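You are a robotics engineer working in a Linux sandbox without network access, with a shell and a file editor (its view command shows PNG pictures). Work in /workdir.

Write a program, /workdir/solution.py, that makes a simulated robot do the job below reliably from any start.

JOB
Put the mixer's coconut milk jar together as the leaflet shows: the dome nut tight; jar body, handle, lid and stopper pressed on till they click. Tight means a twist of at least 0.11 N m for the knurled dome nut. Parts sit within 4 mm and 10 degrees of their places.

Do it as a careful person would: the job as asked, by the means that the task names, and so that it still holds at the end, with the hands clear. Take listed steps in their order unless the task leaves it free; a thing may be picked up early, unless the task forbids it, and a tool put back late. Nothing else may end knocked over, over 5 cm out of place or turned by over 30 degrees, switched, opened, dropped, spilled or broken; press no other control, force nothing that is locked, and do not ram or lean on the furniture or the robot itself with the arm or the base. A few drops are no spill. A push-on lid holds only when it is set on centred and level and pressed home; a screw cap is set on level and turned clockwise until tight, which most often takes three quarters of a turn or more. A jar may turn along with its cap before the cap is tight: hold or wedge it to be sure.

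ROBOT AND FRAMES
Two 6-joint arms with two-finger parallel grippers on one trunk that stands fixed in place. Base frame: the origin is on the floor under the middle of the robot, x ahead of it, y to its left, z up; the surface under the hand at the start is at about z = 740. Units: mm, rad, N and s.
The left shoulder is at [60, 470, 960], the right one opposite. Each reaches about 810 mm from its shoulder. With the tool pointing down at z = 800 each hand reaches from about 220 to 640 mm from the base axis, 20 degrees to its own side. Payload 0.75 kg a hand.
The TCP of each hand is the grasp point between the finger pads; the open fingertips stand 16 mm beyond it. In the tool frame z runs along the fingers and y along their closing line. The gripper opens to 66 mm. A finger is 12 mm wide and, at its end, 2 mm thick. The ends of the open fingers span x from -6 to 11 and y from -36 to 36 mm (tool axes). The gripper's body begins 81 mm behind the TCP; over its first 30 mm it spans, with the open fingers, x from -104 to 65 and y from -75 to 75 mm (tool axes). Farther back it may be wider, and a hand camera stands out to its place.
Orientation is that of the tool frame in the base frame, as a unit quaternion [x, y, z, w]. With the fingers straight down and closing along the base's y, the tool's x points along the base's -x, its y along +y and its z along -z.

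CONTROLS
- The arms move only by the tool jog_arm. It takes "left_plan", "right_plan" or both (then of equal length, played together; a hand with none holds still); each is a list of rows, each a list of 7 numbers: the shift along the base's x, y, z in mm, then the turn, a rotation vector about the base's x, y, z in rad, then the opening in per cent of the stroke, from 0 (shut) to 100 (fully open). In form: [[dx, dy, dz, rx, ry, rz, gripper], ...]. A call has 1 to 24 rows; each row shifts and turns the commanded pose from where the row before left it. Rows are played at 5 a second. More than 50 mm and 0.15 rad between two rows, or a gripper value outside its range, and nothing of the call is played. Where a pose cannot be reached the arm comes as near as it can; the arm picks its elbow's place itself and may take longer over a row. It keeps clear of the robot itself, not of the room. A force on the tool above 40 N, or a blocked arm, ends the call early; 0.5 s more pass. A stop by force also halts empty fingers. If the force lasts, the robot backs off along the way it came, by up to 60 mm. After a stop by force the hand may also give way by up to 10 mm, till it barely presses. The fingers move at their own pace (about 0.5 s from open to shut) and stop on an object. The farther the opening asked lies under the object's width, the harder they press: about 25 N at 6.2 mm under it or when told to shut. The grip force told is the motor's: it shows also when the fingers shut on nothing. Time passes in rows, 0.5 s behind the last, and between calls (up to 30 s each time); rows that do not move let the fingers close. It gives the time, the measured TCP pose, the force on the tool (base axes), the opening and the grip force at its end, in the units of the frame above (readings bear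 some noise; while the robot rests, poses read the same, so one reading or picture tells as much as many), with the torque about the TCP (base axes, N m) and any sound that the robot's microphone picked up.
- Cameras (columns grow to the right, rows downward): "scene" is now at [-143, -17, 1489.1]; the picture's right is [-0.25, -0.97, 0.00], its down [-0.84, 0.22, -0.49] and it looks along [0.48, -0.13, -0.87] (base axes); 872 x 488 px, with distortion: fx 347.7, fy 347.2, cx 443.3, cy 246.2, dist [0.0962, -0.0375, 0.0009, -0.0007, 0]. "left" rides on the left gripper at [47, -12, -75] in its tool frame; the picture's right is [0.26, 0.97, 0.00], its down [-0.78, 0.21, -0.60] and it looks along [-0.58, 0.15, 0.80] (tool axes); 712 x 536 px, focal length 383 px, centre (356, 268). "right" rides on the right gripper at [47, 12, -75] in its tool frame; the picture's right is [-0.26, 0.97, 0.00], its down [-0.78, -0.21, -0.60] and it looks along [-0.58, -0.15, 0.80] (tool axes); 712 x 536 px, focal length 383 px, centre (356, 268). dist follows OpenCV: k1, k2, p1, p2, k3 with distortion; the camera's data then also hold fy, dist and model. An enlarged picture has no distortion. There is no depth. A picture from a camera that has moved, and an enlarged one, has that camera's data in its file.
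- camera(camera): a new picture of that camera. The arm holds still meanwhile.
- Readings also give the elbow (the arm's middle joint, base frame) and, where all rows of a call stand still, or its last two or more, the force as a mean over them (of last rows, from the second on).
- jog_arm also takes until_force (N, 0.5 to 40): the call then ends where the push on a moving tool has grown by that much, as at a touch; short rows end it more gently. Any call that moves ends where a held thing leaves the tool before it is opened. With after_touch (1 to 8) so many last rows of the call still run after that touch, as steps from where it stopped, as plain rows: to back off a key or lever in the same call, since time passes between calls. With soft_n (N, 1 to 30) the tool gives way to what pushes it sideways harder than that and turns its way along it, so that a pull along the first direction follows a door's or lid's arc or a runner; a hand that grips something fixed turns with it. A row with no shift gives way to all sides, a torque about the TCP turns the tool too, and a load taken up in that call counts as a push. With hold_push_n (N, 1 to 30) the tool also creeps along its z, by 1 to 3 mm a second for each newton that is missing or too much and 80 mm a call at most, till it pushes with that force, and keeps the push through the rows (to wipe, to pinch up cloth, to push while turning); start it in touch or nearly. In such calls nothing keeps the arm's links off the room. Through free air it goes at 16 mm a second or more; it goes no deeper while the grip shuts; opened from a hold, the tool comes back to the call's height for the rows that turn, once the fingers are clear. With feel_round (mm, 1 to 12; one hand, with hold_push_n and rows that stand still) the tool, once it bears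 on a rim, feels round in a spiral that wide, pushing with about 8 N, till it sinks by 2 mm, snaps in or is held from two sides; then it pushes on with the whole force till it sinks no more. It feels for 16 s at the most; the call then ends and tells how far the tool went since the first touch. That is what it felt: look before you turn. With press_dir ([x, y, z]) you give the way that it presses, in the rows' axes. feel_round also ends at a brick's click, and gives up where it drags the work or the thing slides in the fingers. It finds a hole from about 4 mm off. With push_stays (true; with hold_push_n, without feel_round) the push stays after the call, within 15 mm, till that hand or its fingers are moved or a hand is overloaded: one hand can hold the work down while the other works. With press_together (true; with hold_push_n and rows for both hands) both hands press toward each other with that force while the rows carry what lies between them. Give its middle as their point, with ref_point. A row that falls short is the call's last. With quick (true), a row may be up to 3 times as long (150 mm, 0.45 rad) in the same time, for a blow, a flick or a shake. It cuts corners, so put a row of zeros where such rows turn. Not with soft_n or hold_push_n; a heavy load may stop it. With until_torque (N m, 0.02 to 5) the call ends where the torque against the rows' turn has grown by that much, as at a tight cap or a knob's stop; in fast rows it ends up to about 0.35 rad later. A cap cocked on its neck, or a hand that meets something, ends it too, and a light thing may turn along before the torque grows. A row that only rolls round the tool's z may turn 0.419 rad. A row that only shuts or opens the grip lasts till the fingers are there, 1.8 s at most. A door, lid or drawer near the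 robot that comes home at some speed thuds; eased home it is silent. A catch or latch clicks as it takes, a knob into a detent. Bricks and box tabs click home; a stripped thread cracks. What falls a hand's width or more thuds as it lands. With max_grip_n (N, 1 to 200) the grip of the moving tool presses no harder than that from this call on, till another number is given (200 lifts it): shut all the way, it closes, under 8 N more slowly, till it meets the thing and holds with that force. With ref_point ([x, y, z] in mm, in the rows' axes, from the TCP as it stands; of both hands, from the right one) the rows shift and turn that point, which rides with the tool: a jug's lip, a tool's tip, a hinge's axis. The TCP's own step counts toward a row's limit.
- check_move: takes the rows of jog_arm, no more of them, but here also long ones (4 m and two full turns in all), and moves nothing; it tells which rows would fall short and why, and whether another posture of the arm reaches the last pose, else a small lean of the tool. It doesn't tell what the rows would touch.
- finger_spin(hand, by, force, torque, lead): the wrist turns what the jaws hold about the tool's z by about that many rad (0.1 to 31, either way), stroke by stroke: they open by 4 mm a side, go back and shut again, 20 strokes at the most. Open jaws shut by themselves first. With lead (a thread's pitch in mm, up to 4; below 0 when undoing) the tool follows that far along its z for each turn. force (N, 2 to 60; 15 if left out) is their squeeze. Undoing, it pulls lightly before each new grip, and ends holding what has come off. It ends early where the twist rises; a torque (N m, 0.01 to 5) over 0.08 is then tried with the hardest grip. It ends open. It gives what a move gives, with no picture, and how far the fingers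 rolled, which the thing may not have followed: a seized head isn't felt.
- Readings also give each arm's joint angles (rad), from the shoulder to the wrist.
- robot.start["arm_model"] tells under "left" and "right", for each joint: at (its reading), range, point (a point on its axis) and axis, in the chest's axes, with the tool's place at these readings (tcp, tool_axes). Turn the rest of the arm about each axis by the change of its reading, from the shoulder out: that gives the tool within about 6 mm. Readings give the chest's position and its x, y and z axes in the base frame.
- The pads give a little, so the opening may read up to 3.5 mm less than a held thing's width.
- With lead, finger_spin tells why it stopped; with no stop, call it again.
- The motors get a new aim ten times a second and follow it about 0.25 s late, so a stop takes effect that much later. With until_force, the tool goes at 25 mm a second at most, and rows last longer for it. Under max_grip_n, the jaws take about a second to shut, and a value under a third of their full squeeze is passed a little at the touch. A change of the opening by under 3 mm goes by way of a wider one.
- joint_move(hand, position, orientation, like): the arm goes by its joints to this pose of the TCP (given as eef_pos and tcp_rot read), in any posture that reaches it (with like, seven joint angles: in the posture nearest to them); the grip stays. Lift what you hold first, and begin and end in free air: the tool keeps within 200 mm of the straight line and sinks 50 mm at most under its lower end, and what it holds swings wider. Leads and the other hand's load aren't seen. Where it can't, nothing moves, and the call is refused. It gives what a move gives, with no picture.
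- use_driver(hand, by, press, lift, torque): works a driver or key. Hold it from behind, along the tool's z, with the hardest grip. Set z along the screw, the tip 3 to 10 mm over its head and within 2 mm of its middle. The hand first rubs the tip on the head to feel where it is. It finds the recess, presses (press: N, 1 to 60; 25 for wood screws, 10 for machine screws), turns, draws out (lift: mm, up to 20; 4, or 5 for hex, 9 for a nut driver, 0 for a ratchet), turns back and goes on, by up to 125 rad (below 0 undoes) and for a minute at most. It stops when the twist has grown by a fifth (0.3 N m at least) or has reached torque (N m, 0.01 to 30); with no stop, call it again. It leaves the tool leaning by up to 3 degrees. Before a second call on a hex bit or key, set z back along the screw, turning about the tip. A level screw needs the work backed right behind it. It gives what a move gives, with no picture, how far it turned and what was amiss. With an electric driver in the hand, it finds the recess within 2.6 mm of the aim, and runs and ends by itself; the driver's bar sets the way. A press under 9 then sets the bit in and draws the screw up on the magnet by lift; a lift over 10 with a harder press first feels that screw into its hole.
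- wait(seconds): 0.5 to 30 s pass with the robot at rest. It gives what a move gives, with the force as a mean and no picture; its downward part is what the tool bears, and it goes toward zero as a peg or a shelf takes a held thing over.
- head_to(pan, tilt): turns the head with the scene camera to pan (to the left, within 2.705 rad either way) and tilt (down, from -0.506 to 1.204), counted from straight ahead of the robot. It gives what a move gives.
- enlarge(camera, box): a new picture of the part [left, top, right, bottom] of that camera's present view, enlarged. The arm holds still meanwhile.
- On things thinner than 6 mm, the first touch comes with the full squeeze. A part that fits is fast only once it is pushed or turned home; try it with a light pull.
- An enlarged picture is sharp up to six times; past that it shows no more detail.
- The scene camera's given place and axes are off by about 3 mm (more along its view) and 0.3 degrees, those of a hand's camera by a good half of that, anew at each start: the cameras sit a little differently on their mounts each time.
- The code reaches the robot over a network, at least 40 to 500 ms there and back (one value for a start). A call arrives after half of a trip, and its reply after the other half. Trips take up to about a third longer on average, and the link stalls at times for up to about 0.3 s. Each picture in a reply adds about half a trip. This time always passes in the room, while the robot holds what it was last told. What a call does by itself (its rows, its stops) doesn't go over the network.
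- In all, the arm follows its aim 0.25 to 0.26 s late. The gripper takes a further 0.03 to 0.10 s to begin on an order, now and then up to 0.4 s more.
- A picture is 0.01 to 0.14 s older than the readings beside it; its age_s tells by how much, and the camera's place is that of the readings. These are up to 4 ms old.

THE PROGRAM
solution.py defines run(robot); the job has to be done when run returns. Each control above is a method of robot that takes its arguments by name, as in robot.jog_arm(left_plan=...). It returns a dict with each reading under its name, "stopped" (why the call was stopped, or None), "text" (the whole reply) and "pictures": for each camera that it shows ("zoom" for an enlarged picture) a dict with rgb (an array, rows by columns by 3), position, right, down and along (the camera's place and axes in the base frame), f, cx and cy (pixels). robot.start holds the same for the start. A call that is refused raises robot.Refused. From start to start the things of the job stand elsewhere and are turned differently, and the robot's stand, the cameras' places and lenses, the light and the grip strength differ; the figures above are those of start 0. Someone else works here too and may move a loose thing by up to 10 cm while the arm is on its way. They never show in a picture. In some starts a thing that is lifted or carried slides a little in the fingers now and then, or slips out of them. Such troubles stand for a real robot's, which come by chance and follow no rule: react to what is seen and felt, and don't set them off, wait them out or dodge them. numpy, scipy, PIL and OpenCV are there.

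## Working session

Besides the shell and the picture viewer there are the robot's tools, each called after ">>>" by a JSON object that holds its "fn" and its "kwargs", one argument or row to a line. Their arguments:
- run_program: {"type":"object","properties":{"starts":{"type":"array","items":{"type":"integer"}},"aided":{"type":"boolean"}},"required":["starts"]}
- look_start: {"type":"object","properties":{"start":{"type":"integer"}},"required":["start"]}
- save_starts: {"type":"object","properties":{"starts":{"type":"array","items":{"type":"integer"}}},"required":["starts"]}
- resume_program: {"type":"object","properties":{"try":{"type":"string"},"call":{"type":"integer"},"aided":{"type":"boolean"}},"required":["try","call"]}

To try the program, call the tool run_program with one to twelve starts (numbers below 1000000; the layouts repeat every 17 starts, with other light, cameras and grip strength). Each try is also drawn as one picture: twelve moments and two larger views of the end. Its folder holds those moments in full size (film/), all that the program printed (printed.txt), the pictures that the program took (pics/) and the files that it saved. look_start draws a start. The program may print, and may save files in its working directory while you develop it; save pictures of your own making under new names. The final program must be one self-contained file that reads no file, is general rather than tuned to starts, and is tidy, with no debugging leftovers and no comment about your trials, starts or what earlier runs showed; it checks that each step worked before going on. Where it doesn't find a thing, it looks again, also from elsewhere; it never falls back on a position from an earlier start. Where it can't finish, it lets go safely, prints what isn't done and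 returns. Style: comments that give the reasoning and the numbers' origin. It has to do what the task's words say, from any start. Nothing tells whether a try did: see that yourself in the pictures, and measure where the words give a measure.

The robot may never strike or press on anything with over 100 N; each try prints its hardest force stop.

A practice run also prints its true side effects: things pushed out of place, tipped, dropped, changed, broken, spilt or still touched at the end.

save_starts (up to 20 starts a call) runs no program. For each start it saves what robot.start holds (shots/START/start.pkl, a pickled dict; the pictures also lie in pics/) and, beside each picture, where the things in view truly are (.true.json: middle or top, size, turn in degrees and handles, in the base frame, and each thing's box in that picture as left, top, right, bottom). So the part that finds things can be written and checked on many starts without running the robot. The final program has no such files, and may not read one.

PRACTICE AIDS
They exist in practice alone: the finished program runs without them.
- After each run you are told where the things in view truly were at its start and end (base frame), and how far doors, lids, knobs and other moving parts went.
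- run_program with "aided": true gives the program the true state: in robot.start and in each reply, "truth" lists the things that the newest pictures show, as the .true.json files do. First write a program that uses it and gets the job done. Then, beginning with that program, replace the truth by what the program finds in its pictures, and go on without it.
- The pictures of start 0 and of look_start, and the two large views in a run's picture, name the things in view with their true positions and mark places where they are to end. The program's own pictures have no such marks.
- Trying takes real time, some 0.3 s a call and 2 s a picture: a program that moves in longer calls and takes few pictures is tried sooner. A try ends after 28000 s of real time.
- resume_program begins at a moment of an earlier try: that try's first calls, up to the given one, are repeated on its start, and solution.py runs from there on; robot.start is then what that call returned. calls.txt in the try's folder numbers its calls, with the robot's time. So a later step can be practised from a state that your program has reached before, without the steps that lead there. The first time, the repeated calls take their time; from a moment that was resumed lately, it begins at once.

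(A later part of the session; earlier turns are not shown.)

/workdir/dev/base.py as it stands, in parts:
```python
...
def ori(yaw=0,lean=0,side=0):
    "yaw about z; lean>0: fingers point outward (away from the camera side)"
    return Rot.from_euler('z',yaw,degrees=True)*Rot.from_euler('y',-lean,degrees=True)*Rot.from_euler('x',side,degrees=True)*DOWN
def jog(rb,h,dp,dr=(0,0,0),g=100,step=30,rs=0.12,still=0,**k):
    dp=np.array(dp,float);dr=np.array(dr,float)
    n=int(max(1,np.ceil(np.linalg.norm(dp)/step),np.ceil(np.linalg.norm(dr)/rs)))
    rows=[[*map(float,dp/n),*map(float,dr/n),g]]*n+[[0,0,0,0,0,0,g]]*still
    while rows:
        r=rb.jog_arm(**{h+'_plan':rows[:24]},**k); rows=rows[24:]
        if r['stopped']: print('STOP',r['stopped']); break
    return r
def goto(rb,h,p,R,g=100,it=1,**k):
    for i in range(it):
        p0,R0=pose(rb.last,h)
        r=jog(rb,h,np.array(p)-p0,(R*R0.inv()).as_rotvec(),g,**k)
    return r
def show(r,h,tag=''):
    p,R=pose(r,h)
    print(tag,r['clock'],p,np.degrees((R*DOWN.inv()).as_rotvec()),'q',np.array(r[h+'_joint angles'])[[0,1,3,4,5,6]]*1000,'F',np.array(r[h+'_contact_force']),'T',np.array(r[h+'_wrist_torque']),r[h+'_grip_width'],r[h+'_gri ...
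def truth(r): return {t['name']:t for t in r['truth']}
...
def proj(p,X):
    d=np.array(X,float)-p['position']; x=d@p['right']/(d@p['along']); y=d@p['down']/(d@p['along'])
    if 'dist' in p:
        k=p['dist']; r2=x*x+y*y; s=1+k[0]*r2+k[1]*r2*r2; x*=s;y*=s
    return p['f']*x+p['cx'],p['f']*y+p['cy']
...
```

View /workdir/pics/a.png

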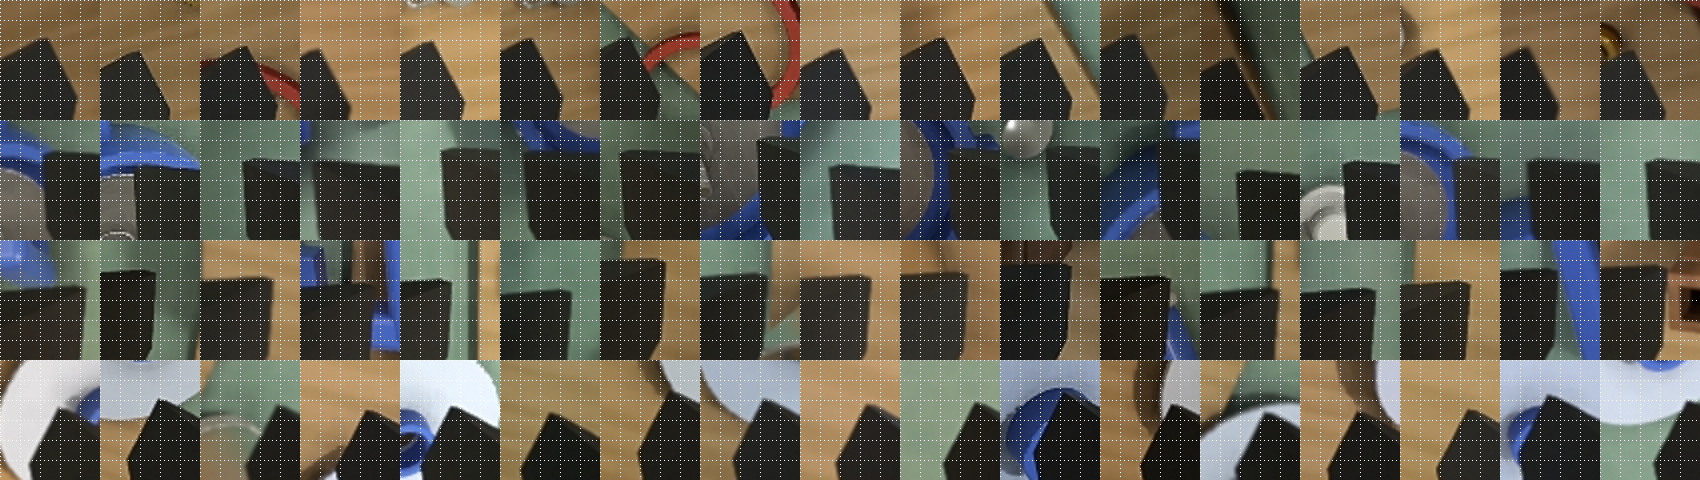

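```bash
cd /workdir/dev; cat > s10_geom.py <<'E'
import cv2
import numpy as np
from scipy.spatial import ConvexHull
from scipy.spatial.transform import Rotation

# ---------------------------------------------------------------------------
# Poses are 4 x 4 matrices; lengths are in mm, angles in rad.
# ---------------------------------------------------------------------------
DEG = np.pi / 180
EX, EY, EZ = np.eye(3)
TABLE_Z = 740.0


def unit(v):
    v = np.asarray(v, float)
    return v / np.maximum(np.linalg.norm(v, axis=-1, keepdims=True), 1e-12)


def norm(v):
    return float(np.linalg.norm(v))


def rot(rotvec):
    return cv2.Rodrigues(np.asarray(rotvec, float).reshape(3, 1))[0]


def rotvec(R):
    return Rotation.from_matrix(R[:3, :3]).as_rotvec()


def pose(p=(0, 0, 0), R=None):
    T = np.eye(4)
    T[:3, 3] = p
    if R is not None:
        T[:3, :3] = R
    return T


def inv(T):
    return pose(-T[:3, :3].T @ T[:3, 3], T[:3, :3].T)


def apply(T, points):
    return np.asarray(points, float) @ T[:3, :3].T + T[:3, 3]


def moved(T, step):
    """T shifted by step[:3] and turned about its own origin by step[3:] (outer axes)."""
    return pose(T[:3, 3] + step[:3], rot(step[3:]) @ T[:3, :3])


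def shifted(T, shift):
    return pose(T[:3, 3] + shift, T[:3, :3])


def step_between(A, B):
    """The step for which moved(A, step) is B."""
    return np.r_[B[:3, 3] - A[:3, 3], rotvec(B[:3, :3] @ A[:3, :3].T)]


def turn_between(a, b):
    """The shortest rotation that takes direction a to direction b."""
    a, b = unit(a), unit(b)
    axis = np.cross(a, b)
    if norm(axis) < 1e-9:
        axis = np.cross(a, EX if abs(a[0]) < 0.9 else EY)
    return rot(unit(axis) * angle_between(a, b))


def angle_between(a, b):
    return float(np.arccos(np.clip(unit(a) @ unit(b), -1, 1)))


def yaw_of(T):
    return float(np.arctan2(T[1, 0], T[0, 0]))


def wrap(angle, period=2 * np.pi):
    return (angle + period / 2) % period - period / 2


def heading(angle):
    return np.array([np.cos(angle), np.sin(angle), 0.0])


E
cat > s20_solids.py <<'E'
# ---------------------------------------------------------------------------
# Solids. Every part is modelled from two kinds: turned ones and convex ones.
# Each can tell where a ray meets it and which edges a camera would see.
# ---------------------------------------------------------------------------
GREEN, WOOD, BLUE, RED, WHITE, BLACK, BRASS, BROWN, STEEL, FINGER = range(10)


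class Lathe:
    """A solid of revolution about z from its (radius, height) outline, taken anticlockwise."""

    def __init__(self, material, outline, at=(0, 0)):
        self.material = material
        self.at = np.array([at[0], at[1], 0.0])
        self.a = np.array(outline, float)
        self.b = np.roll(self.a, -1, axis=0)
        along = unit(self.b - self.a)
        self.normal = np.c_[along[:, 1], -along[:, 0]]
        bend = np.sum(self.normal * np.roll(self.normal, 1, axis=0), axis=1)
        self.crease = (self.a[:, 0] > 0) & (bend < 0.999)
        self.sharp = bend < 0.8
        low, high = self.a[:, 1].min(), self.a[:, 1].max()
        self.centre = self.at + [0, 0, (low + high) / 2]
        self.radius = float(np.hypot(self.a[:, 0].max(), (high - low) / 2))

    def hit(self, eye, rays):
        """Distance along each unit ray to the surface; inf where it misses."""
        o = eye - self.at
        dx, dy, dz = (rays[:, k, None] for k in range(3))
        (r0, z0), (r1, z1) = self.a.T, self.b.T
        flat = np.abs(z1 - z0) < 1e-6
        slope = (r1 - r0) / np.where(flat, 1, z1 - z0)
        base = r0 + slope * (o[2] - z0)
        qa = dx * dx + dy * dy - (slope * dz) ** 2
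        qb = o[0] * dx + o[1] * dy - base * slope * dz
        qc = o[0] ** 2 + o[1] ** 2 - base ** 2
        with np.errstate(all="ignore"):
            root = np.sqrt(qb * qb - qa * qc)
            best = np.full(qa.shape, np.inf)
            for t in ((-qb - root) / qa, (-qb + root) / qa):
                z = o[2] + t * dz
                best = np.where(~flat & (t > 0) & ((z - z0) * (z - z1) <= 0), np.minimum(best, t), best)
            t = (z0 - o[2]) / dz
            r = np.hypot(o[0] + t * dx, o[1] + t * dy)
            best = np.where(flat & (t > 0) & ((r - r0) * (r - r1) <= 0), t, best)
        return best.min(axis=1)

    def edges(self, eye, spacing):
        """Points and tangents of the outline and the sharp creases as seen from the eye."""
        o = eye - self.at
        reach, bearing = np.hypot(o[0], o[1]) + 1e-9, np.arctan2(o[1], o[0])
        points, tangents = [], []
        for k in np.flatnonzero(self.crease):
            r, z = self.a[k]
            phi = np.linspace(0, 2 * np.pi, int(np.clip(2 * np.pi * r / spacing, 12, 120)), endpoint=False)
            facing = [n[0] * (reach * np.cos(phi - bearing) - r) + n[1] * (o[2] - z) > 0
                      for n in (self.normal[k - 1], self.normal[k])]
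            phi = phi[(facing[0] != facing[1]) | (facing[0] & self.sharp[k])]
            points.append(np.c_[r * np.cos(phi), r * np.sin(phi), np.full(len(phi), z)])
            tangents.append(np.c_[-np.sin(phi), np.cos(phi), np.zeros(len(phi))])
        for a, b, n in zip(self.a, self.b, self.normal):
            count = min(int(norm(b - a) / spacing), 40)
            if n[0] < 0.1 or count == 0:
                continue
            cosine = (a[0] - n[1] * (o[2] - a[1]) / n[0]) / reach
            if abs(cosine) < 1:
                for phi in bearing + np.arccos(cosine) * np.array([1, -1]):
                    ends = np.outer([a[0], b[0]], heading(phi)) + np.outer([a[1], b[1]], EZ)
                    points.append(ends[0] + np.outer((np.arange(count) + 0.5) / count, ends[1] - ends[0]))
                    tangents.append(np.tile(unit(ends[1] - ends[0]), (count, 1)))
        return np.vstack(points) + self.at, np.vstack(tangents), None


class Hull:
    """The convex hull of some points, grown by a rounding radius."""

    def __init__(self, material, corners, rounding=0.0):
        self.material, self.rounding = material, rounding
        self.corners = np.array(corners, float)
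        hull = ConvexHull(self.corners)
        self.planes = hull.equations[np.unique(hull.equations.round(5), axis=0, return_index=True)[1]]
        ends, normals = [], []
        for face, (simplex, neighbours) in enumerate(zip(hull.simplices, hull.neighbors)):
            for k, other in enumerate(neighbours):
                pair = hull.equations[[face, other], :3]
                if other > face and pair[0] @ pair[1] < 0.9999:
                    ends.append(self.corners[np.sort(np.delete(simplex, k))])
                    normals.append(pair)
        self.ends, self.normals = np.array(ends), np.array(normals)
        self.centre = self.corners.mean(axis=0)
        self.radius = float(np.linalg.norm(self.corners - self.centre, axis=1).max() + rounding)

    def hit(self, eye, rays):
        height = self.planes[:, :3] @ eye + self.planes[:, 3] - self.rounding
        rate = rays @ self.planes[:, :3].T
        t = -height / np.where(np.abs(rate) < 1e-12, 1e-12, rate)
        enter = np.where(rate < 0, t, -np.inf).max(axis=1)
        leave = np.where(rate >= 0, t, np.inf).min(axis=1)
        return np.where((enter < leave) & (enter > 0), enter, np.inf)

    def edges(self, eye, spacing):
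        """Points, tangents and outward directions (zero at a crease) of the visible edges."""
        facing = np.einsum("ekj,ej->ek", self.normals, eye - self.ends[:, 0]) > self.rounding
        outline = facing[:, 0] != facing[:, 1]
        square = np.sum(self.normals[:, 0] * self.normals[:, 1], axis=1) < 0.5
        crease = facing.all(axis=1) & square & (self.rounding < 1.0)
        points, tangents, outward = [np.zeros((0, 3))], [np.zeros((0, 3))], [np.zeros((0, 3))]
        for k in np.flatnonzero(outline | crease):
            a, b = self.ends[k]
            count = min(int(norm(b - a) / spacing + 0.7), 60)
            if count:
                out = unit(self.normals[k].sum(axis=0))
                if outline[k]:
                    side = unit(np.cross(b - a, a - eye))
                    out = side * np.sign(side @ out)
                points.append(a + self.rounding * out + np.outer((np.arange(count) + 0.5) / count, b - a))
                tangents.append(np.tile(unit(b - a), (count, 1)))
                outward.append(np.tile(out * outline[k], (count, 1)))
        return np.vstack(points), np.vstack(tangents), np.vstack(outward)


def box(material, xs, ys, zs, rounding=0.0, yaw=0.0):
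    spans = [(low + rounding, high - rounding) for low, high in (xs, ys, zs)]
    corners = np.array([[x, y, z] for x in spans[0] for y in spans[1] for z in spans[2]])
    return Hull(material, corners @ rot(EZ * yaw).T, rounding)


def wire(material, a, b, radius):
    """A level rod from a to b."""
    side = np.cross(unit(np.subtract(b, a)), EZ)
    return Hull(material, [end + 0.01 * (i * side + j * EZ) for end in (a, b) for i in (-1, 1) for j in (-1, 1)], radius)


def ring(material, inner, outer, low, high, at=(0, 0)):
    return Lathe(material, [(inner, low), (outer, low), (outer, high), (inner, high)], at)


E
cat > s40_vision.py <<'E'
# ---------------------------------------------------------------------------
# Vision: the models' edges are projected into a picture, matched with the
# colour steps found there, and the poses are solved for by least squares.
# ---------------------------------------------------------------------------
# Pictures are held as (weighted log brightness, log red/green, log blue/green):
# a colour step then looks the same in any light, and shadows count for little.
BRIGHTNESS_WEIGHT = 0.4
COLOURS = np.array([  # measured in the pictures; one row for each material
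    [4.95, -0.14, -0.16], [4.9, 0.22, -0.39], [4.6, -0.32, 0.56], [4.45, 0.84, -0.21],
    [5.3, 0.02, -0.06], [3.95, 0.0, 0.0], [4.45, 0.3, -0.85], [4.3, 0.36, -0.38],
    [4.7, 0.04, -0.1], [3.7, 0.0, -0.02]]) * [BRIGHTNESS_WEIGHT, 1, 1]


def colour_features(rgb):
    log = np.log(rgb.astype(np.float32) + 10)
    return np.dstack([BRIGHTNESS_WEIGHT * log.mean(axis=2), log[..., 0] - log[..., 1], log[..., 2] - log[..., 1]])


class Thing:
    """Something with a pose: in the base frame, or in the frame of the camera it rides with."""

    def __init__(self, name, solids, at=None, rides_with=None):
        self.name, self.solids, self.pose, self.rides_with = name, solids, at, rides_with

    def world(self):
        return self.pose if self.rides_with is None else self.rides_with.pose @ self.pose


class Picture:
    """A pinhole picture; camera is the Thing whose pose is the viewpoint."""

    def __init__(self, data, camera):
        self.camera, self.rgb = camera, data["rgb"]
        self.f, self.centre = data["f"], np.array([data["cx"], data["cy"]]) - 0.5
        self.size = np.array(self.rgb.shape[1::-1])
        self.features = colour_features(self.rgb)
        self.blurred = {}

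    def project(self, in_camera):
        return self.f * in_camera[..., :2] / in_camera[..., 2:] + self.centre

    def pixel_of(self, points):
        return self.project(apply(inv(self.camera.pose), points))

    def point_at(self, pixel, z):
        """Where the ray through a pixel meets the level z."""
        ray = self.camera.pose[:3, :3] @ np.r_[(np.asarray(pixel) - self.centre) / self.f, 1]
        return self.camera.pose[:3, 3] + ray * (z - self.camera.pose[2, 3]) / ray[2]

    def sample(self, pixels, blur):
        if blur not in self.blurred:
            self.blurred[blur] = cv2.GaussianBlur(self.features, (0, 0), blur)
        grid = pixels.astype(np.float32)
        return cv2.remap(self.blurred[blur], grid[..., 0], grid[..., 1], cv2.INTER_LINEAR,
                         borderMode=cv2.BORDER_REPLICATE)


def camera_pose(data):
    U, _, Vt = np.linalg.svd(np.c_[data["right"], data["down"], data["along"]])
    return pose(data["position"], U @ Vt)


class Edges:
    """The edge points of some things that one picture should show, given all that may hide them."""

    def __init__(self, picture, things, scene, spacing=7.0):
        self.picture, self.things = picture, things
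        to_camera = inv(picture.camera.pose)
        solids = [(thing, solid, T) for thing in dict.fromkeys(list(things) + list(scene))
                  for T in [to_camera @ thing.world()] for solid in thing.solids if self._in_view(solid, T)]
        parts = [(np.zeros((0, 3)),) * 4 + (np.zeros(0, int),) * 2]
        for index, (thing, solid, T) in enumerate(solids):
            if thing in things:
                step = spacing * max(norm(apply(T, solid.centre)), 60) / picture.f
                points, tangents, outward = solid.edges(inv(T)[:3, 3], step)
                outward = np.full_like(points, np.nan) if outward is None else outward @ T[:3, :3].T
                parts.append((points, apply(T, points), tangents @ T[:3, :3].T, outward,
                              np.full(len(points), index), np.full(len(points), things.index(thing))))
        local, X, tangent, outward, index, owner = (np.concatenate(column) for column in zip(*parts))
        pixels = picture.project(X)
        keep = (X[:, 2] > 20) & np.all((pixels > 4) & (pixels < picture.size - 5), axis=1)
        local, X, tangent, outward, index, owner = (a[keep] for a in (local, X, tangent, outward, index, owner))
        across = unit(np.cross(tangent, X))
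        visible, materials = self._sides(solids, X, across, outward, index)
        self.local, self.owner, self.materials = local[visible], owner[visible], materials[visible]
        self.normal = unit(picture.project(X + 0.01 * across) - picture.project(X))[visible]
        # Steel mirrors its surroundings, and a crease has one material on both
        # sides: there any step will do. Elsewhere it must be the right step.
        self.crease = self.materials[:, 0] == self.materials[:, 1]
        vivid = np.isin(self.materials, (BLUE, RED, FINGER)).any(axis=1)
        self.any_step = self.crease | ((self.materials == STEEL).any(axis=1) & ~vivid)
        self.expected = unit(COLOURS[self.materials[:, 1]] - COLOURS[self.materials[:, 0]])
        self.weight = np.where(self.crease, 0.25, np.where(self.any_step, 0.6, 1.0))

    def _in_view(self, solid, T):
        c = apply(T, solid.centre)
        low, high = -self.picture.centre / self.picture.f, (self.picture.size - self.picture.centre) / self.picture.f
        return (np.all(c[:2] - low * c[2] > -solid.radius * np.hypot(1, low))
                and np.all(high * c[2] - c[:2] > -solid.radius * np.hypot(1, high)))

    @staticmethod
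    def _sides(solids, X, across, outward, index):
        """Cast a ray just either side of each point: is it in sight, and between which materials?"""
        count, distance = len(X), np.tile(np.linalg.norm(X, axis=1), 2)
        offset = np.vstack([-across, across])
        rays = unit(np.vstack([X, X]) + 0.35 * offset)
        own, convex = np.tile(index, 2), np.tile(~np.isnan(outward[:, 0]), 2)
        inside = convex & (np.sum(offset * np.nan_to_num(np.vstack([outward, outward])), axis=1) <= 0)
        nearest, met = np.where(inside, distance, np.inf), np.where(inside, own, -1)
        for k, (_, solid, T) in enumerate(solids):
            c = apply(T, solid.centre)
            near = np.flatnonzero((c @ c - (rays @ c) ** 2 < solid.radius ** 2) & ~(convex & (own == k)))
            if len(near):
                t = solid.hit(inv(T)[:3, 3], rays[near] @ T[:3, :3])
                closer = t < nearest[near]
                nearest[near[closer]], met[near[closer]] = t[closer], k
        ahead = (distance - nearest).reshape(2, count)
        mine = (met == own).reshape(2, count)
        visible = (np.all((ahead < 1.5) | (mine & (ahead < 12)), axis=0) & np.any(ahead < 1.5, axis=0)
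                   & np.any(mine & (ahead > -12), axis=0))
        material = np.array([solid.material for _, solid, _ in solids] + [GREEN])
        return visible, material[met].reshape(2, count).T

    def in_camera(self):
        X = np.zeros_like(self.local)
        to_camera = inv(self.picture.camera.pose)
        for k, thing in enumerate(self.things):
            X[self.owner == k] = apply(to_camera @ thing.world(), self.local[self.owner == k])
        return X

    def strength(self, pixels, blur):
        """How well the colour step at pixels (one row for each edge point) fits that edge."""
        gap = 1.2 * blur * self.normal[:, None]
        step = self.picture.sample(pixels + gap, blur) - self.picture.sample(pixels - gap, blur)
        size = np.linalg.norm(step, axis=2)
        agreeing = np.maximum(np.einsum("nmk,nk->nm", step, self.expected), 0)
        return np.where(self.any_step[:, None], 0.7 * size, agreeing)

    def search(self, reach, blur):
        """For each point the best step within reach pixels along its normal: its pixel and a weight."""
        pixels = self.picture.project(self.in_camera())
        stride = max(0.5, blur / 2)
        offsets = np.arange(-np.ceil(reach / stride) - 1, np.ceil(reach / stride) + 2) * stride
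        strength = self.strength(pixels[:, None] + offsets[None, :, None] * self.normal[:, None], blur)
        middle = strength[:, 1:-1]
        peak = (middle >= strength[:, :-2]) & (middle > strength[:, 2:])
        merit = peak * np.sqrt(middle) * np.exp(-0.5 * (offsets[1:-1] / (0.8 * reach)) ** 2)
        rows, best = np.arange(len(pixels)), merit.argmax(axis=1) + 1
        a, b, c = (strength[rows, best + k] for k in (-1, 0, 1))
        offset = offsets[best] + stride * np.clip(0.5 * (a - c) / np.minimum(a - 2 * b + c, -1e-9), -1, 1)
        # Steps under 0.03 are grain; from 0.12 on they are plain edges.
        found = np.clip((b - 0.03) / 0.09, 0, 1) * (merit.max(axis=1) > 0)
        return pixels + offset[:, None] * self.normal, found


def fit(pictures, things, scene, priors, reaches=(12, 7, 4, 2.5)):
    """Adjust the poses named in priors till the things' edges match the pictures.

    priors maps a Thing (a camera, too) to (its expected pose, the covariance of
    a step from there). reaches are the search widths in pixels, round by round.
    Returns the share of each thing's edge points that found their edge and
    their number, and the covariance left in each adjusted pose.
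    """
    free = list(priors)
    slot = {thing: slice(6 * k, 6 * k + 6) for k, thing in enumerate(free)}
    stiffness = {thing: np.linalg.inv(priors[thing][1]) for thing in free}
    H = np.eye(6 * len(free))
    for number, reach in enumerate(reaches):
        if number == 0 or reaches[number - 1] > 5:
            edge_sets = [e for e in (Edges(p, things, scene) for p in pictures) if len(e.local)]
        matches = [e.search(reach, float(np.clip(np.round(reach / 5), 1, 4))) for e in edge_sets]
        for scale in (reach / 2, reach / 3, reach / 4):
            H, g = np.zeros_like(H), np.zeros(len(H))
            for thing in free:
                H[slot[thing], slot[thing]] = stiffness[thing]
                g[slot[thing]] = stiffness[thing] @ step_between(thing.pose, priors[thing][0])
            for edges, (target, found) in zip(edge_sets, matches):
                J, miss = _edge_equations(edges, target, slot, len(H))
                # Neighbouring points err alike, so each counts as if 3 px uncertain.
                weight = edges.weight * found / (1 + (miss / scale) ** 2) ** 2 / max(3.0, reach / 2) ** 2
                H += J.T @ (J * weight[:, None])
                g += J.T @ (weight * miss)
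            step = np.linalg.solve(H, g)
            for thing in free:
                thing.pose = moved(thing.pose, step[slot[thing]])
    covariance = np.linalg.inv(H)
    return agreement(edge_sets, things), {thing: covariance[slot[thing], slot[thing]] for thing in free}


def _edge_equations(edges, target, slot, size):
    """Each point's miss along its normal, and how the free poses' steps would move it."""
    picture, camera = edges.picture, edges.picture.camera
    X = edges.in_camera()
    miss = np.sum((target - picture.project(X)) * edges.normal, axis=1)
    slope = picture.f / X[:, 2:] * np.c_[edges.normal, -np.sum(edges.normal * X[:, :2], axis=1) / X[:, 2]]
    slope, X = slope @ camera.pose[:3, :3].T, apply(camera.pose, X)
    J = np.zeros((len(X), size))

    def add(rows, thing, sign):
        if thing in slot:
            axes = np.eye(3) if thing.rides_with is None else thing.rides_with.pose[:3, :3]
            turning = np.cross(X[rows] - thing.world()[:3, 3], slope[rows])
            J[rows, slot[thing]] += sign * np.c_[slope[rows] @ axes, turning @ axes]

    for k, thing in enumerate(edges.things):
        rows = edges.owner == k
        add(rows, thing, 1)
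        add(rows, thing.rides_with, 1)
        add(rows, camera, -1)
    return J, miss


def agreement(edge_sets, things):
    """For each thing: the weighted share of its edge points that lie on a fitting edge, and their count."""
    good, total = np.zeros(len(things)), np.zeros(len(things))
    for edges in edge_sets:
        target, found = edges.search(3.0, 1.0)
        X = edges.in_camera()
        miss = np.linalg.norm(target - edges.picture.project(X), axis=1)
        good += np.bincount(edges.owner, edges.weight * found * (miss < 2.5), len(things))
        total += np.bincount(edges.owner, edges.weight, len(things))
    return {thing: (good[k] / max(total[k], 1e-9), total[k]) for k, thing in enumerate(things)}


def best_shift(picture, things, scene, reach):
    """The shift in the picture, up to reach pixels, that lays the things' edges best on it, and its merit."""
    edges = Edges(picture, things, scene, spacing=10.0)
    if len(edges.local) < 8:
        return np.zeros(2), 0.0
    pixels, shift = picture.project(edges.in_camera()), np.zeros(2)
    stride = max(reach / 14, 2.0)
    for count, stride in ((int(reach / stride), stride), (3, stride / 3)):
        line = np.arange(-count, count + 1) * stride
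        shifts = shift + np.stack(np.meshgrid(line, line), axis=-1).reshape(-1, 2)
        strength = edges.strength(pixels[:, None] + shifts, float(np.clip(np.round(stride * 0.7), 1, 6)))
        merit = edges.weight @ (strength / (strength + 0.12)) / edges.weight.sum()
        shift = shifts[merit.argmax()]
    return shift, float(merit.max())


E
cat > dbg.py <<'E'
import json,glob,pickle,os
def load_pic(path,camera=None):
    d=json.load(open(path[:-4]+'.json')); d['rgb']=cv2.imread(path)[:,:,::-1].copy()
    if camera is None: camera=Thing('cam',[],camera_pose(d))
    return Picture(d,camera)
def draw(pic,things,scene,scale=1,crop=None,spacing=5):
    e=Edges(pic,things,scene,spacing); im=pic.rgb[:,:,::-1].copy()
    px=pic.project(e.in_camera()) if len(e.local) else np.zeros((0,2))
    if crop is not None:
        x0,y0,x1,y1=[int(v) for v in crop]; x0=max(x0,0);y0=max(y0,0); im=im[y0:y1,x0:x1]; px=px-[x0,y0]
    im=cv2.resize(im,None,fx=scale,fy=scale,interpolation=cv2.INTER_CUBIC)
    for p,c,a in zip(px,e.crease,e.any_step):
        q=((p+0.5)*scale-0.5)*16
        cv2.circle(im,(int(q[0]),int(q[1])),14,(0,255,255) if c else ((255,0,255) if a else (0,0,255)),-1,cv2.LINE_AA,4)
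    return im
def tile(ims,cols,path,scale=1):
    ims=[cv2.resize(i,None,fx=scale,fy=scale,interpolation=cv2.INTER_AREA) for i in ims]
    h=max(i.shape[0] for i in ims);w=max(i.shape[1] for i in ims);rows=(len(ims)+cols-1)//cols
    M=np.zeros((h*rows,w*cols,3),np.uint8)
    for k,i in enumerate(ims): M[k//cols*h:k//cols*h+i.shape[0],k%cols*w:k%cols*w+i.shape[1]]=i
    cv2.imwrite(path,M)
np.set_printoptions(precision=2,suppress=True,linewidth=200)
E
cat > gfit_shapes.py <<'E'
G=dict(fR=55,fRb=53,fH=42,fRi=47,fC=2.5,fF=27,fP=37,fPz=28.5,fCr=10,fCz=31.5,fS=3.6,fSz=66,fT=3,lugw=7,lug0=12,lug1=27,
 bR=12.5,bH=9,bRi=5,sR=9.5,sH=8,sRi=5.5,hR=9.5,hH=8,hS=3.8,wL=29.5,wW=4,wW0=3,wR=1.2,wZ=4,
 nR=12.3,nZ=14,nR1=11.8,nR2=9.8,nZ2=19,gR=46.5,gRi=39.5,gH=8,
 vR=37.5,vRi=33.5,vW=36,vZ=92,vB=6,jR=58,jRb=46,jW=1.5,k0=58,k1=79,kw=11,kz0=62,kz1=84,kx0=63,kx1=75,ky=7,
 lR=61,lZ0=9,lZ1=12,lZ2=14,lN=18,lNi=13.5,pR=19,pZ0=10,pZ1=13,pZ2=16,pRp=13,pK=9.5,
 ax0=33,ax1=50,aw=10,cap=5,capw=11.5,capx0=31.5,barz=74,barx=-2,barw=10,pegx0=0,pegx1=11,pegw=6.5,pegz=60,ar=3,
 postx=55,posty=-70,postw=11,br=2,pegR=8.5)
def shapes(G):
    g=type('g',(),G)
    def beater(n):
        S=[Lathe(STEEL,[(g.hS,0),(g.hR,0),(g.hR,g.hH),(g.hS,g.hH)])]
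        S[0].crease[[0,3]]=False
        c=g.wL-g.wR-g.wW
        loop=[(g.hR-1,-g.wW0)]+[(c+g.wW*np.cos(a),g.wW*np.sin(a)) for a in np.linspace(-np.pi/2,np.pi/2,5)]+[(g.hR-1,g.wW0)]
        for k in range(n):
            P=np.c_[loop,np.full(len(loop),g.wZ)]@rot(EZ*2*np.pi*k/n).T
            S+=[wire(STEEL,a,b,g.wR) for a,b in zip(P,P[1:])]
        return S
    S={}
    S['foot']=[Lathe(BLUE,[(0,0),(g.fRb,0),(g.fR,g.fF),(g.fR,g.fH),(g.fRi+g.fC,g.fH),(g.fRi,g.fH-g.fC),(g.fRi,g.fF),(0,g.fF)]),
       ring(STEEL,0,g.fP,g.fF,g.fPz),ring(STEEL,0,g.fCr,g.fPz,g.fCz),box(STEEL,(-g.fS,g.fS),(-g.fS,g.fS),(g.fCz,g.fSz)),
       Lathe(STEEL,[(0,g.fSz),(g.fT,g.fSz),(g.fT,77),(g.fT-1,78),(0,78)])]+[box(BLUE,(48,66),(-g.lugw,g.lugw),(g.lug0,g.lug1),2,k*np.pi/2) for k in range(4)]
    S['bush']=[ring(BLACK,g.bRi,g.bR,0,g.bH)]
    S['spacer']=[ring(BRASS,g.sRi,g.sR,0,g.sH)]
    S['beater4']=beater(4);S['beater2']=beater(2)
    S['nut']=[Lathe(STEEL,[(0,0),(g.nR,0),(g.nR,g.nZ),(g.nR2,g.nZ2),(0,20)])]
    S['gasket']=[ring(RED,g.gRi,g.gR,0,g.gH)]
    S['sleeve']=[ring(WHITE,g.vRi,g.vR,g.vZ,98),ring(STEEL,g.vW-1,g.vW,g.vB,g.vZ),ring(STEEL,g.vRi,g.vR,0,g.vB)]
    S['body']=[Lathe(STEEL,[(g.jRb-g.jW,0),(g.jRb,0),(g.jR,105),(g.jR-g.jW,105)]),
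       box(BLUE,(g.k0-5,g.kx0),(-g.kw,g.kw),(g.kz0,g.kz1),.5),box(BLUE,(g.kx1,g.k1),(-g.kw,g.kw),(g.kz0,g.kz1),.5),
       box(BLUE,(g.k0,g.k1),(-g.kw,-g.ky),(g.kz0,g.kz1),.5),box(BLUE,(g.k0,g.k1),(g.ky,g.kw),(g.kz0,g.kz1),.5)]
    S['lid']=[Lathe(WHITE,[(g.lNi,0),(55,0),(55,g.lZ0),(g.lR,g.lZ0),(g.lR,g.lZ1),(g.lN,g.lZ2),(g.lNi,g.lZ2)]),ring(BLUE,g.lNi,g.lN,g.lZ2,30)]
    S['stopper']=[Lathe(WHITE,[(0,0),(g.pRp,0),(g.pRp,g.pZ0),(g.pR,g.pZ0),(g.pR,g.pZ1),(g.pR-2,g.pZ2),(g.pK,g.pZ2),(g.pK,30.5),(g.pK-1.5,32),(0,32)])]
    S['handle']=[box(BLUE,(g.ax0,g.ax1),(-g.aw,g.aw),(g.cap-2,86),g.ar),box(WHITE,(g.capx0,52),(-g.capw,g.capw),(0,g.cap),2),
       box(BLUE,(g.barx,g.ax1-1),(-g.barw,g.barw),(g.barz,86),g.ar),box(BLUE,(g.pegx0,g.pegx1),(-g.pegw,g.pegw),(g.pegz,g.barz+2),.8)]
    S['small board']=[box(WOOD,(-120,120),(-150,150),(0,12),g.br)]+[Lathe(BROWN,[(0,12),(g.pegR,12),(g.pegR,19),(r,19),(r,27),(0,27)],at) for at,r in [((-75,-100),4),((-75,-35),4),((55,-100),2.8),((55,-20),2.8)]]
    S['large board']=[box(WOOD,(-135,135),(-150,150),(0,12),g.br),box(BROWN,(g.postx-g.postw,g.postx+g.postw),(g.posty-g.postw,g.posty+g.postw),(12,96),.5)]
    return S
E
cat > g1.py <<'E'
for f in ['s10_geom','s20_solids','s40_vision','dbg','gfit_shapes']: exec(open(f'/workdir/dev/{f}.py').read())
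S=shapes(G)
P=lambda x,y,z,yaw:pose([x,y,z],rot(EZ*yaw*DEG))
W={'foot':P(456,-72,740,-103),'bush':P(328,-251,759,-86),'beater4':P(338,-380,759,-86),'spacer':P(393,-246,759,-86),'beater2':P(417,-375,759,-86),'gasket':P(503,-367,752,0),'sleeve':P(534,298,752,0),'nut':P(282,-247,752,0),'body':P(520,153,752,-97)@pose([-10.5,0,0]),'lid':P(392,292,752,0),'stopper':P(474,-250,752,0),'small board':P(433,-318,740,-86),'large board':P(458,217,740,-97),
'handle':pose([355,-30,755],rot(EZ*(-164+180)*DEG)@rot(EY*59*DEG)@rot(EZ*np.pi))@pose([-26,0,-43])}
TH={n:Thing(n,S[n],W[n]) for n in W}
if __name__=='__main__':
    import time
    ims=[]
    for k in [9,10,13,15,18,19]:
        p=load_pic(f'../runs/004_start0/pics/{k:03d}_zoom.png'); t=time.time()
        A=list(TH.values())
        q,c=fit([p],A,A,{p.camera:(p.camera.pose.copy(),np.diag([3,3,3,.005,.005,.005])**2)},(20,12,7,4))
        print(time.time()-t,{t.name:np.round(v,2) for t,v in q.items() if v[1]>0})
        ims.append(draw(p,A,A))
    tile(ims,2,'../pics/a.png')
E
python3 g1.py
```

```text
0.40860557556152344 {'foot': array([  0.7, 342.5]), 'spacer': array([ 0.98, 29.25]), 'body': array([ 0.37, 51.7 ]), 'stopper': array([ 0.72, 62.75]), 'small board': array([ 0.98, 90.25]), 'large board': array([ 0.86, 56.  ]), 'handle': array([ 0.77, 36.  ])}
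0.48073768615722656 {'foot': array([ 0.68, 68.25]), 'bush': array([ 0.74, 42.75]), 'beater4': array([ 0.82, 65.35]), 'spacer': array([ 0.86, 31.25]), 'beater2': array([ 0.97, 39.5 ]), 'gasket': array([ 1., 12.]), 'nut': array([ 0.53, 25.7 ]), 'stopper': array([0.5, 2. ]), 'small board': array([  0.9 , 173.05])}
0.4268789291381836 {'bush': array([ 0.74, 42.75]), 'beater4': array([ 0.84, 65.35]), 'spacer': array([ 1.  , 31.25]), 'beater2': array([ 0.94, 39.5 ]), 'gasket': array([  0.99, 179.25]), 'stopper': array([ 0.72, 63.25]), 'small board': array([  0.87, 145.45])}
0.2567770481109619 {'sleeve': array([  0.58, 187.95]), 'body': array([  0.61, 155.05]), 'lid': array([ 1., 33.]), 'large board': array([ 0.57, 47.25])}
0.3009645938873291 {'foot': array([  0.75, 218.5 ]), 'body': array([0.07, 6.  ]), 'small board': array([ 1., 38.]), 'large board': array([ 0.84, 49.  ]), 'handle': array([ 0.8, 74. ])}
0.260775089263916 {'sleeve': array([ 0.39, 40.1 ]), 'body': array([ 0.27, 34.2 ]), 'lid': array([  0.86, 239.  ]), 'large board': array([  0.51, 193.75])}
```

View /workdir/pics/a.png

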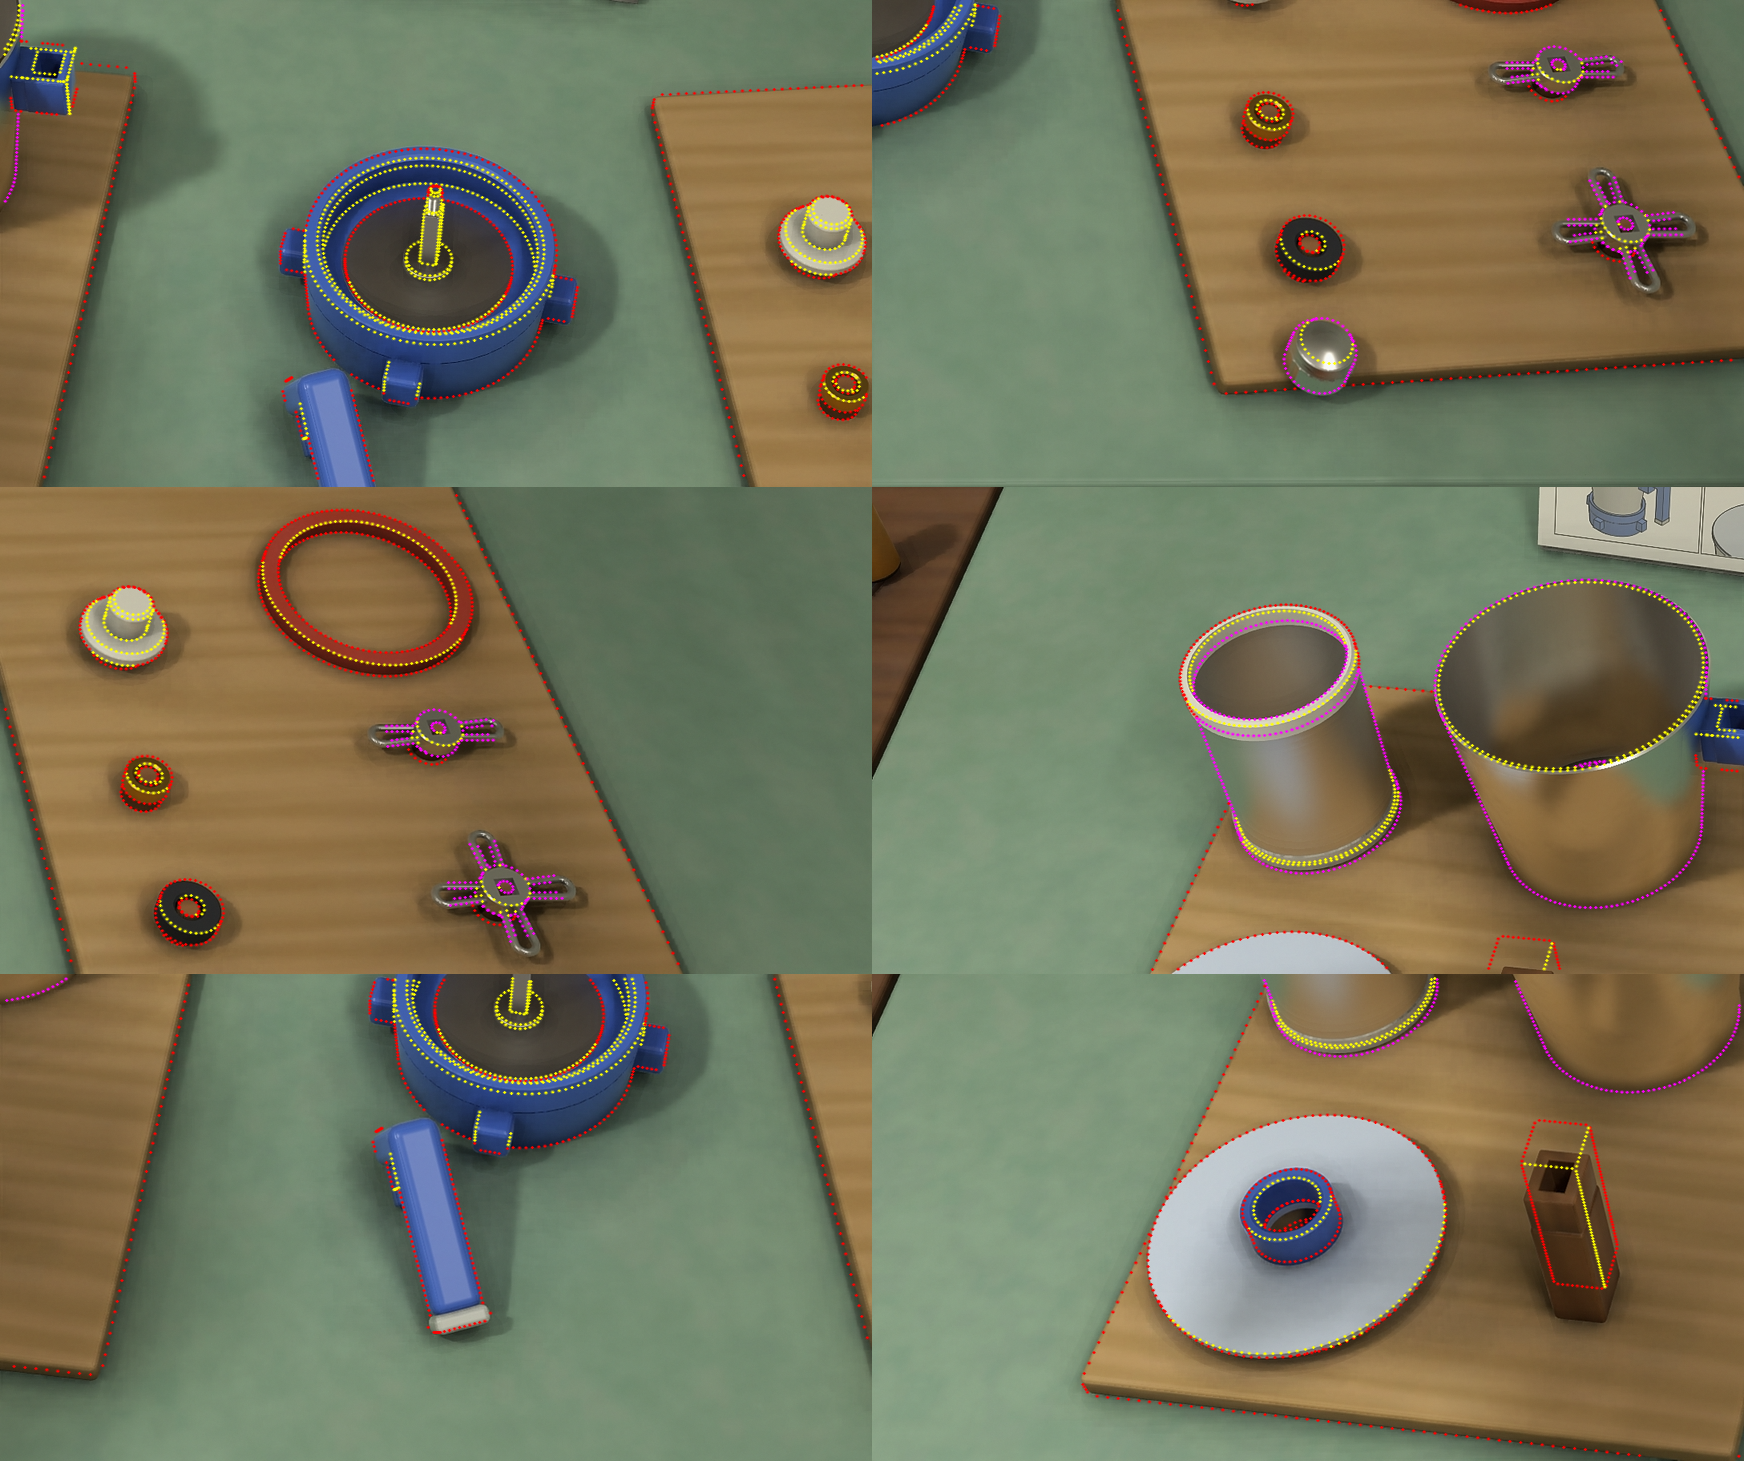

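```bash
cd /workdir/dev; cat > e3.py <<'E'
def main(rb):
    T={k:np.array(t['centre']) for k,t in truth(rb.start).items()}
    jog(rb,'left',[-20,350,0])
    rng=np.random.default_rng(1)
    for h in ('right','left'):
        s=1 if h=='right' else -1
        goto(rb,h,[400,-200*s,930],ori(30*s))
        for g in ([0,25,55,100] if h=='right' else [0,50,100]):
            r=jog(rb,h,[0,0,0],g=g,still=3); rb.camera(camera=h); show(r,h,len(rb.log)-1)
        for i in range(16 if h=='right' else 10):
            if h=='right': p=[rng.uniform(280,480),rng.uniform(-420,-120),rng.uniform(860,960)]
            else: p=[rng.uniform(280,400),rng.uniform(60,250),rng.uniform(900,960)]
            F=np.array([420,-200 if h=='right' else 130])
            yaw=rng.uniform(-70,130)*s
            R=ori(yaw,rng.uniform(-15,10),rng.uniform(-15,15))
            R=Rot.from_rotvec(np.array([np.sin(0.6*s),-np.cos(0.6),0])*np.radians(rng.uniform(0,20)))*R
            r=goto(rb,h,p,R); rb.camera(camera=h); show(r,h,len(rb.log)-1)
            if i in (3,8):
                for d in ([12,0,0,0,0,0],[-12,0,0,0,0,0],[0,0,0,0,0,.15],[0,0,0,0,0,-.15],[0,0,0,.1,0,0],[0,0,0,-.1,0,0]):
                    d=np.array(d,float)
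                    jog(rb,h,d[:3],d[3:]); r=jog(rb,h,-d[:3],-d[3:]); rb.camera(camera=h); show(r,h,' %d'%(len(rb.log)-1))
                    if h=='left' and d[5]<0: break
        goto(rb,h,[280,-450*s,1000],ori(0))
E
cat base.py e3.py > ../solution.py
```

```text
(no output)
```

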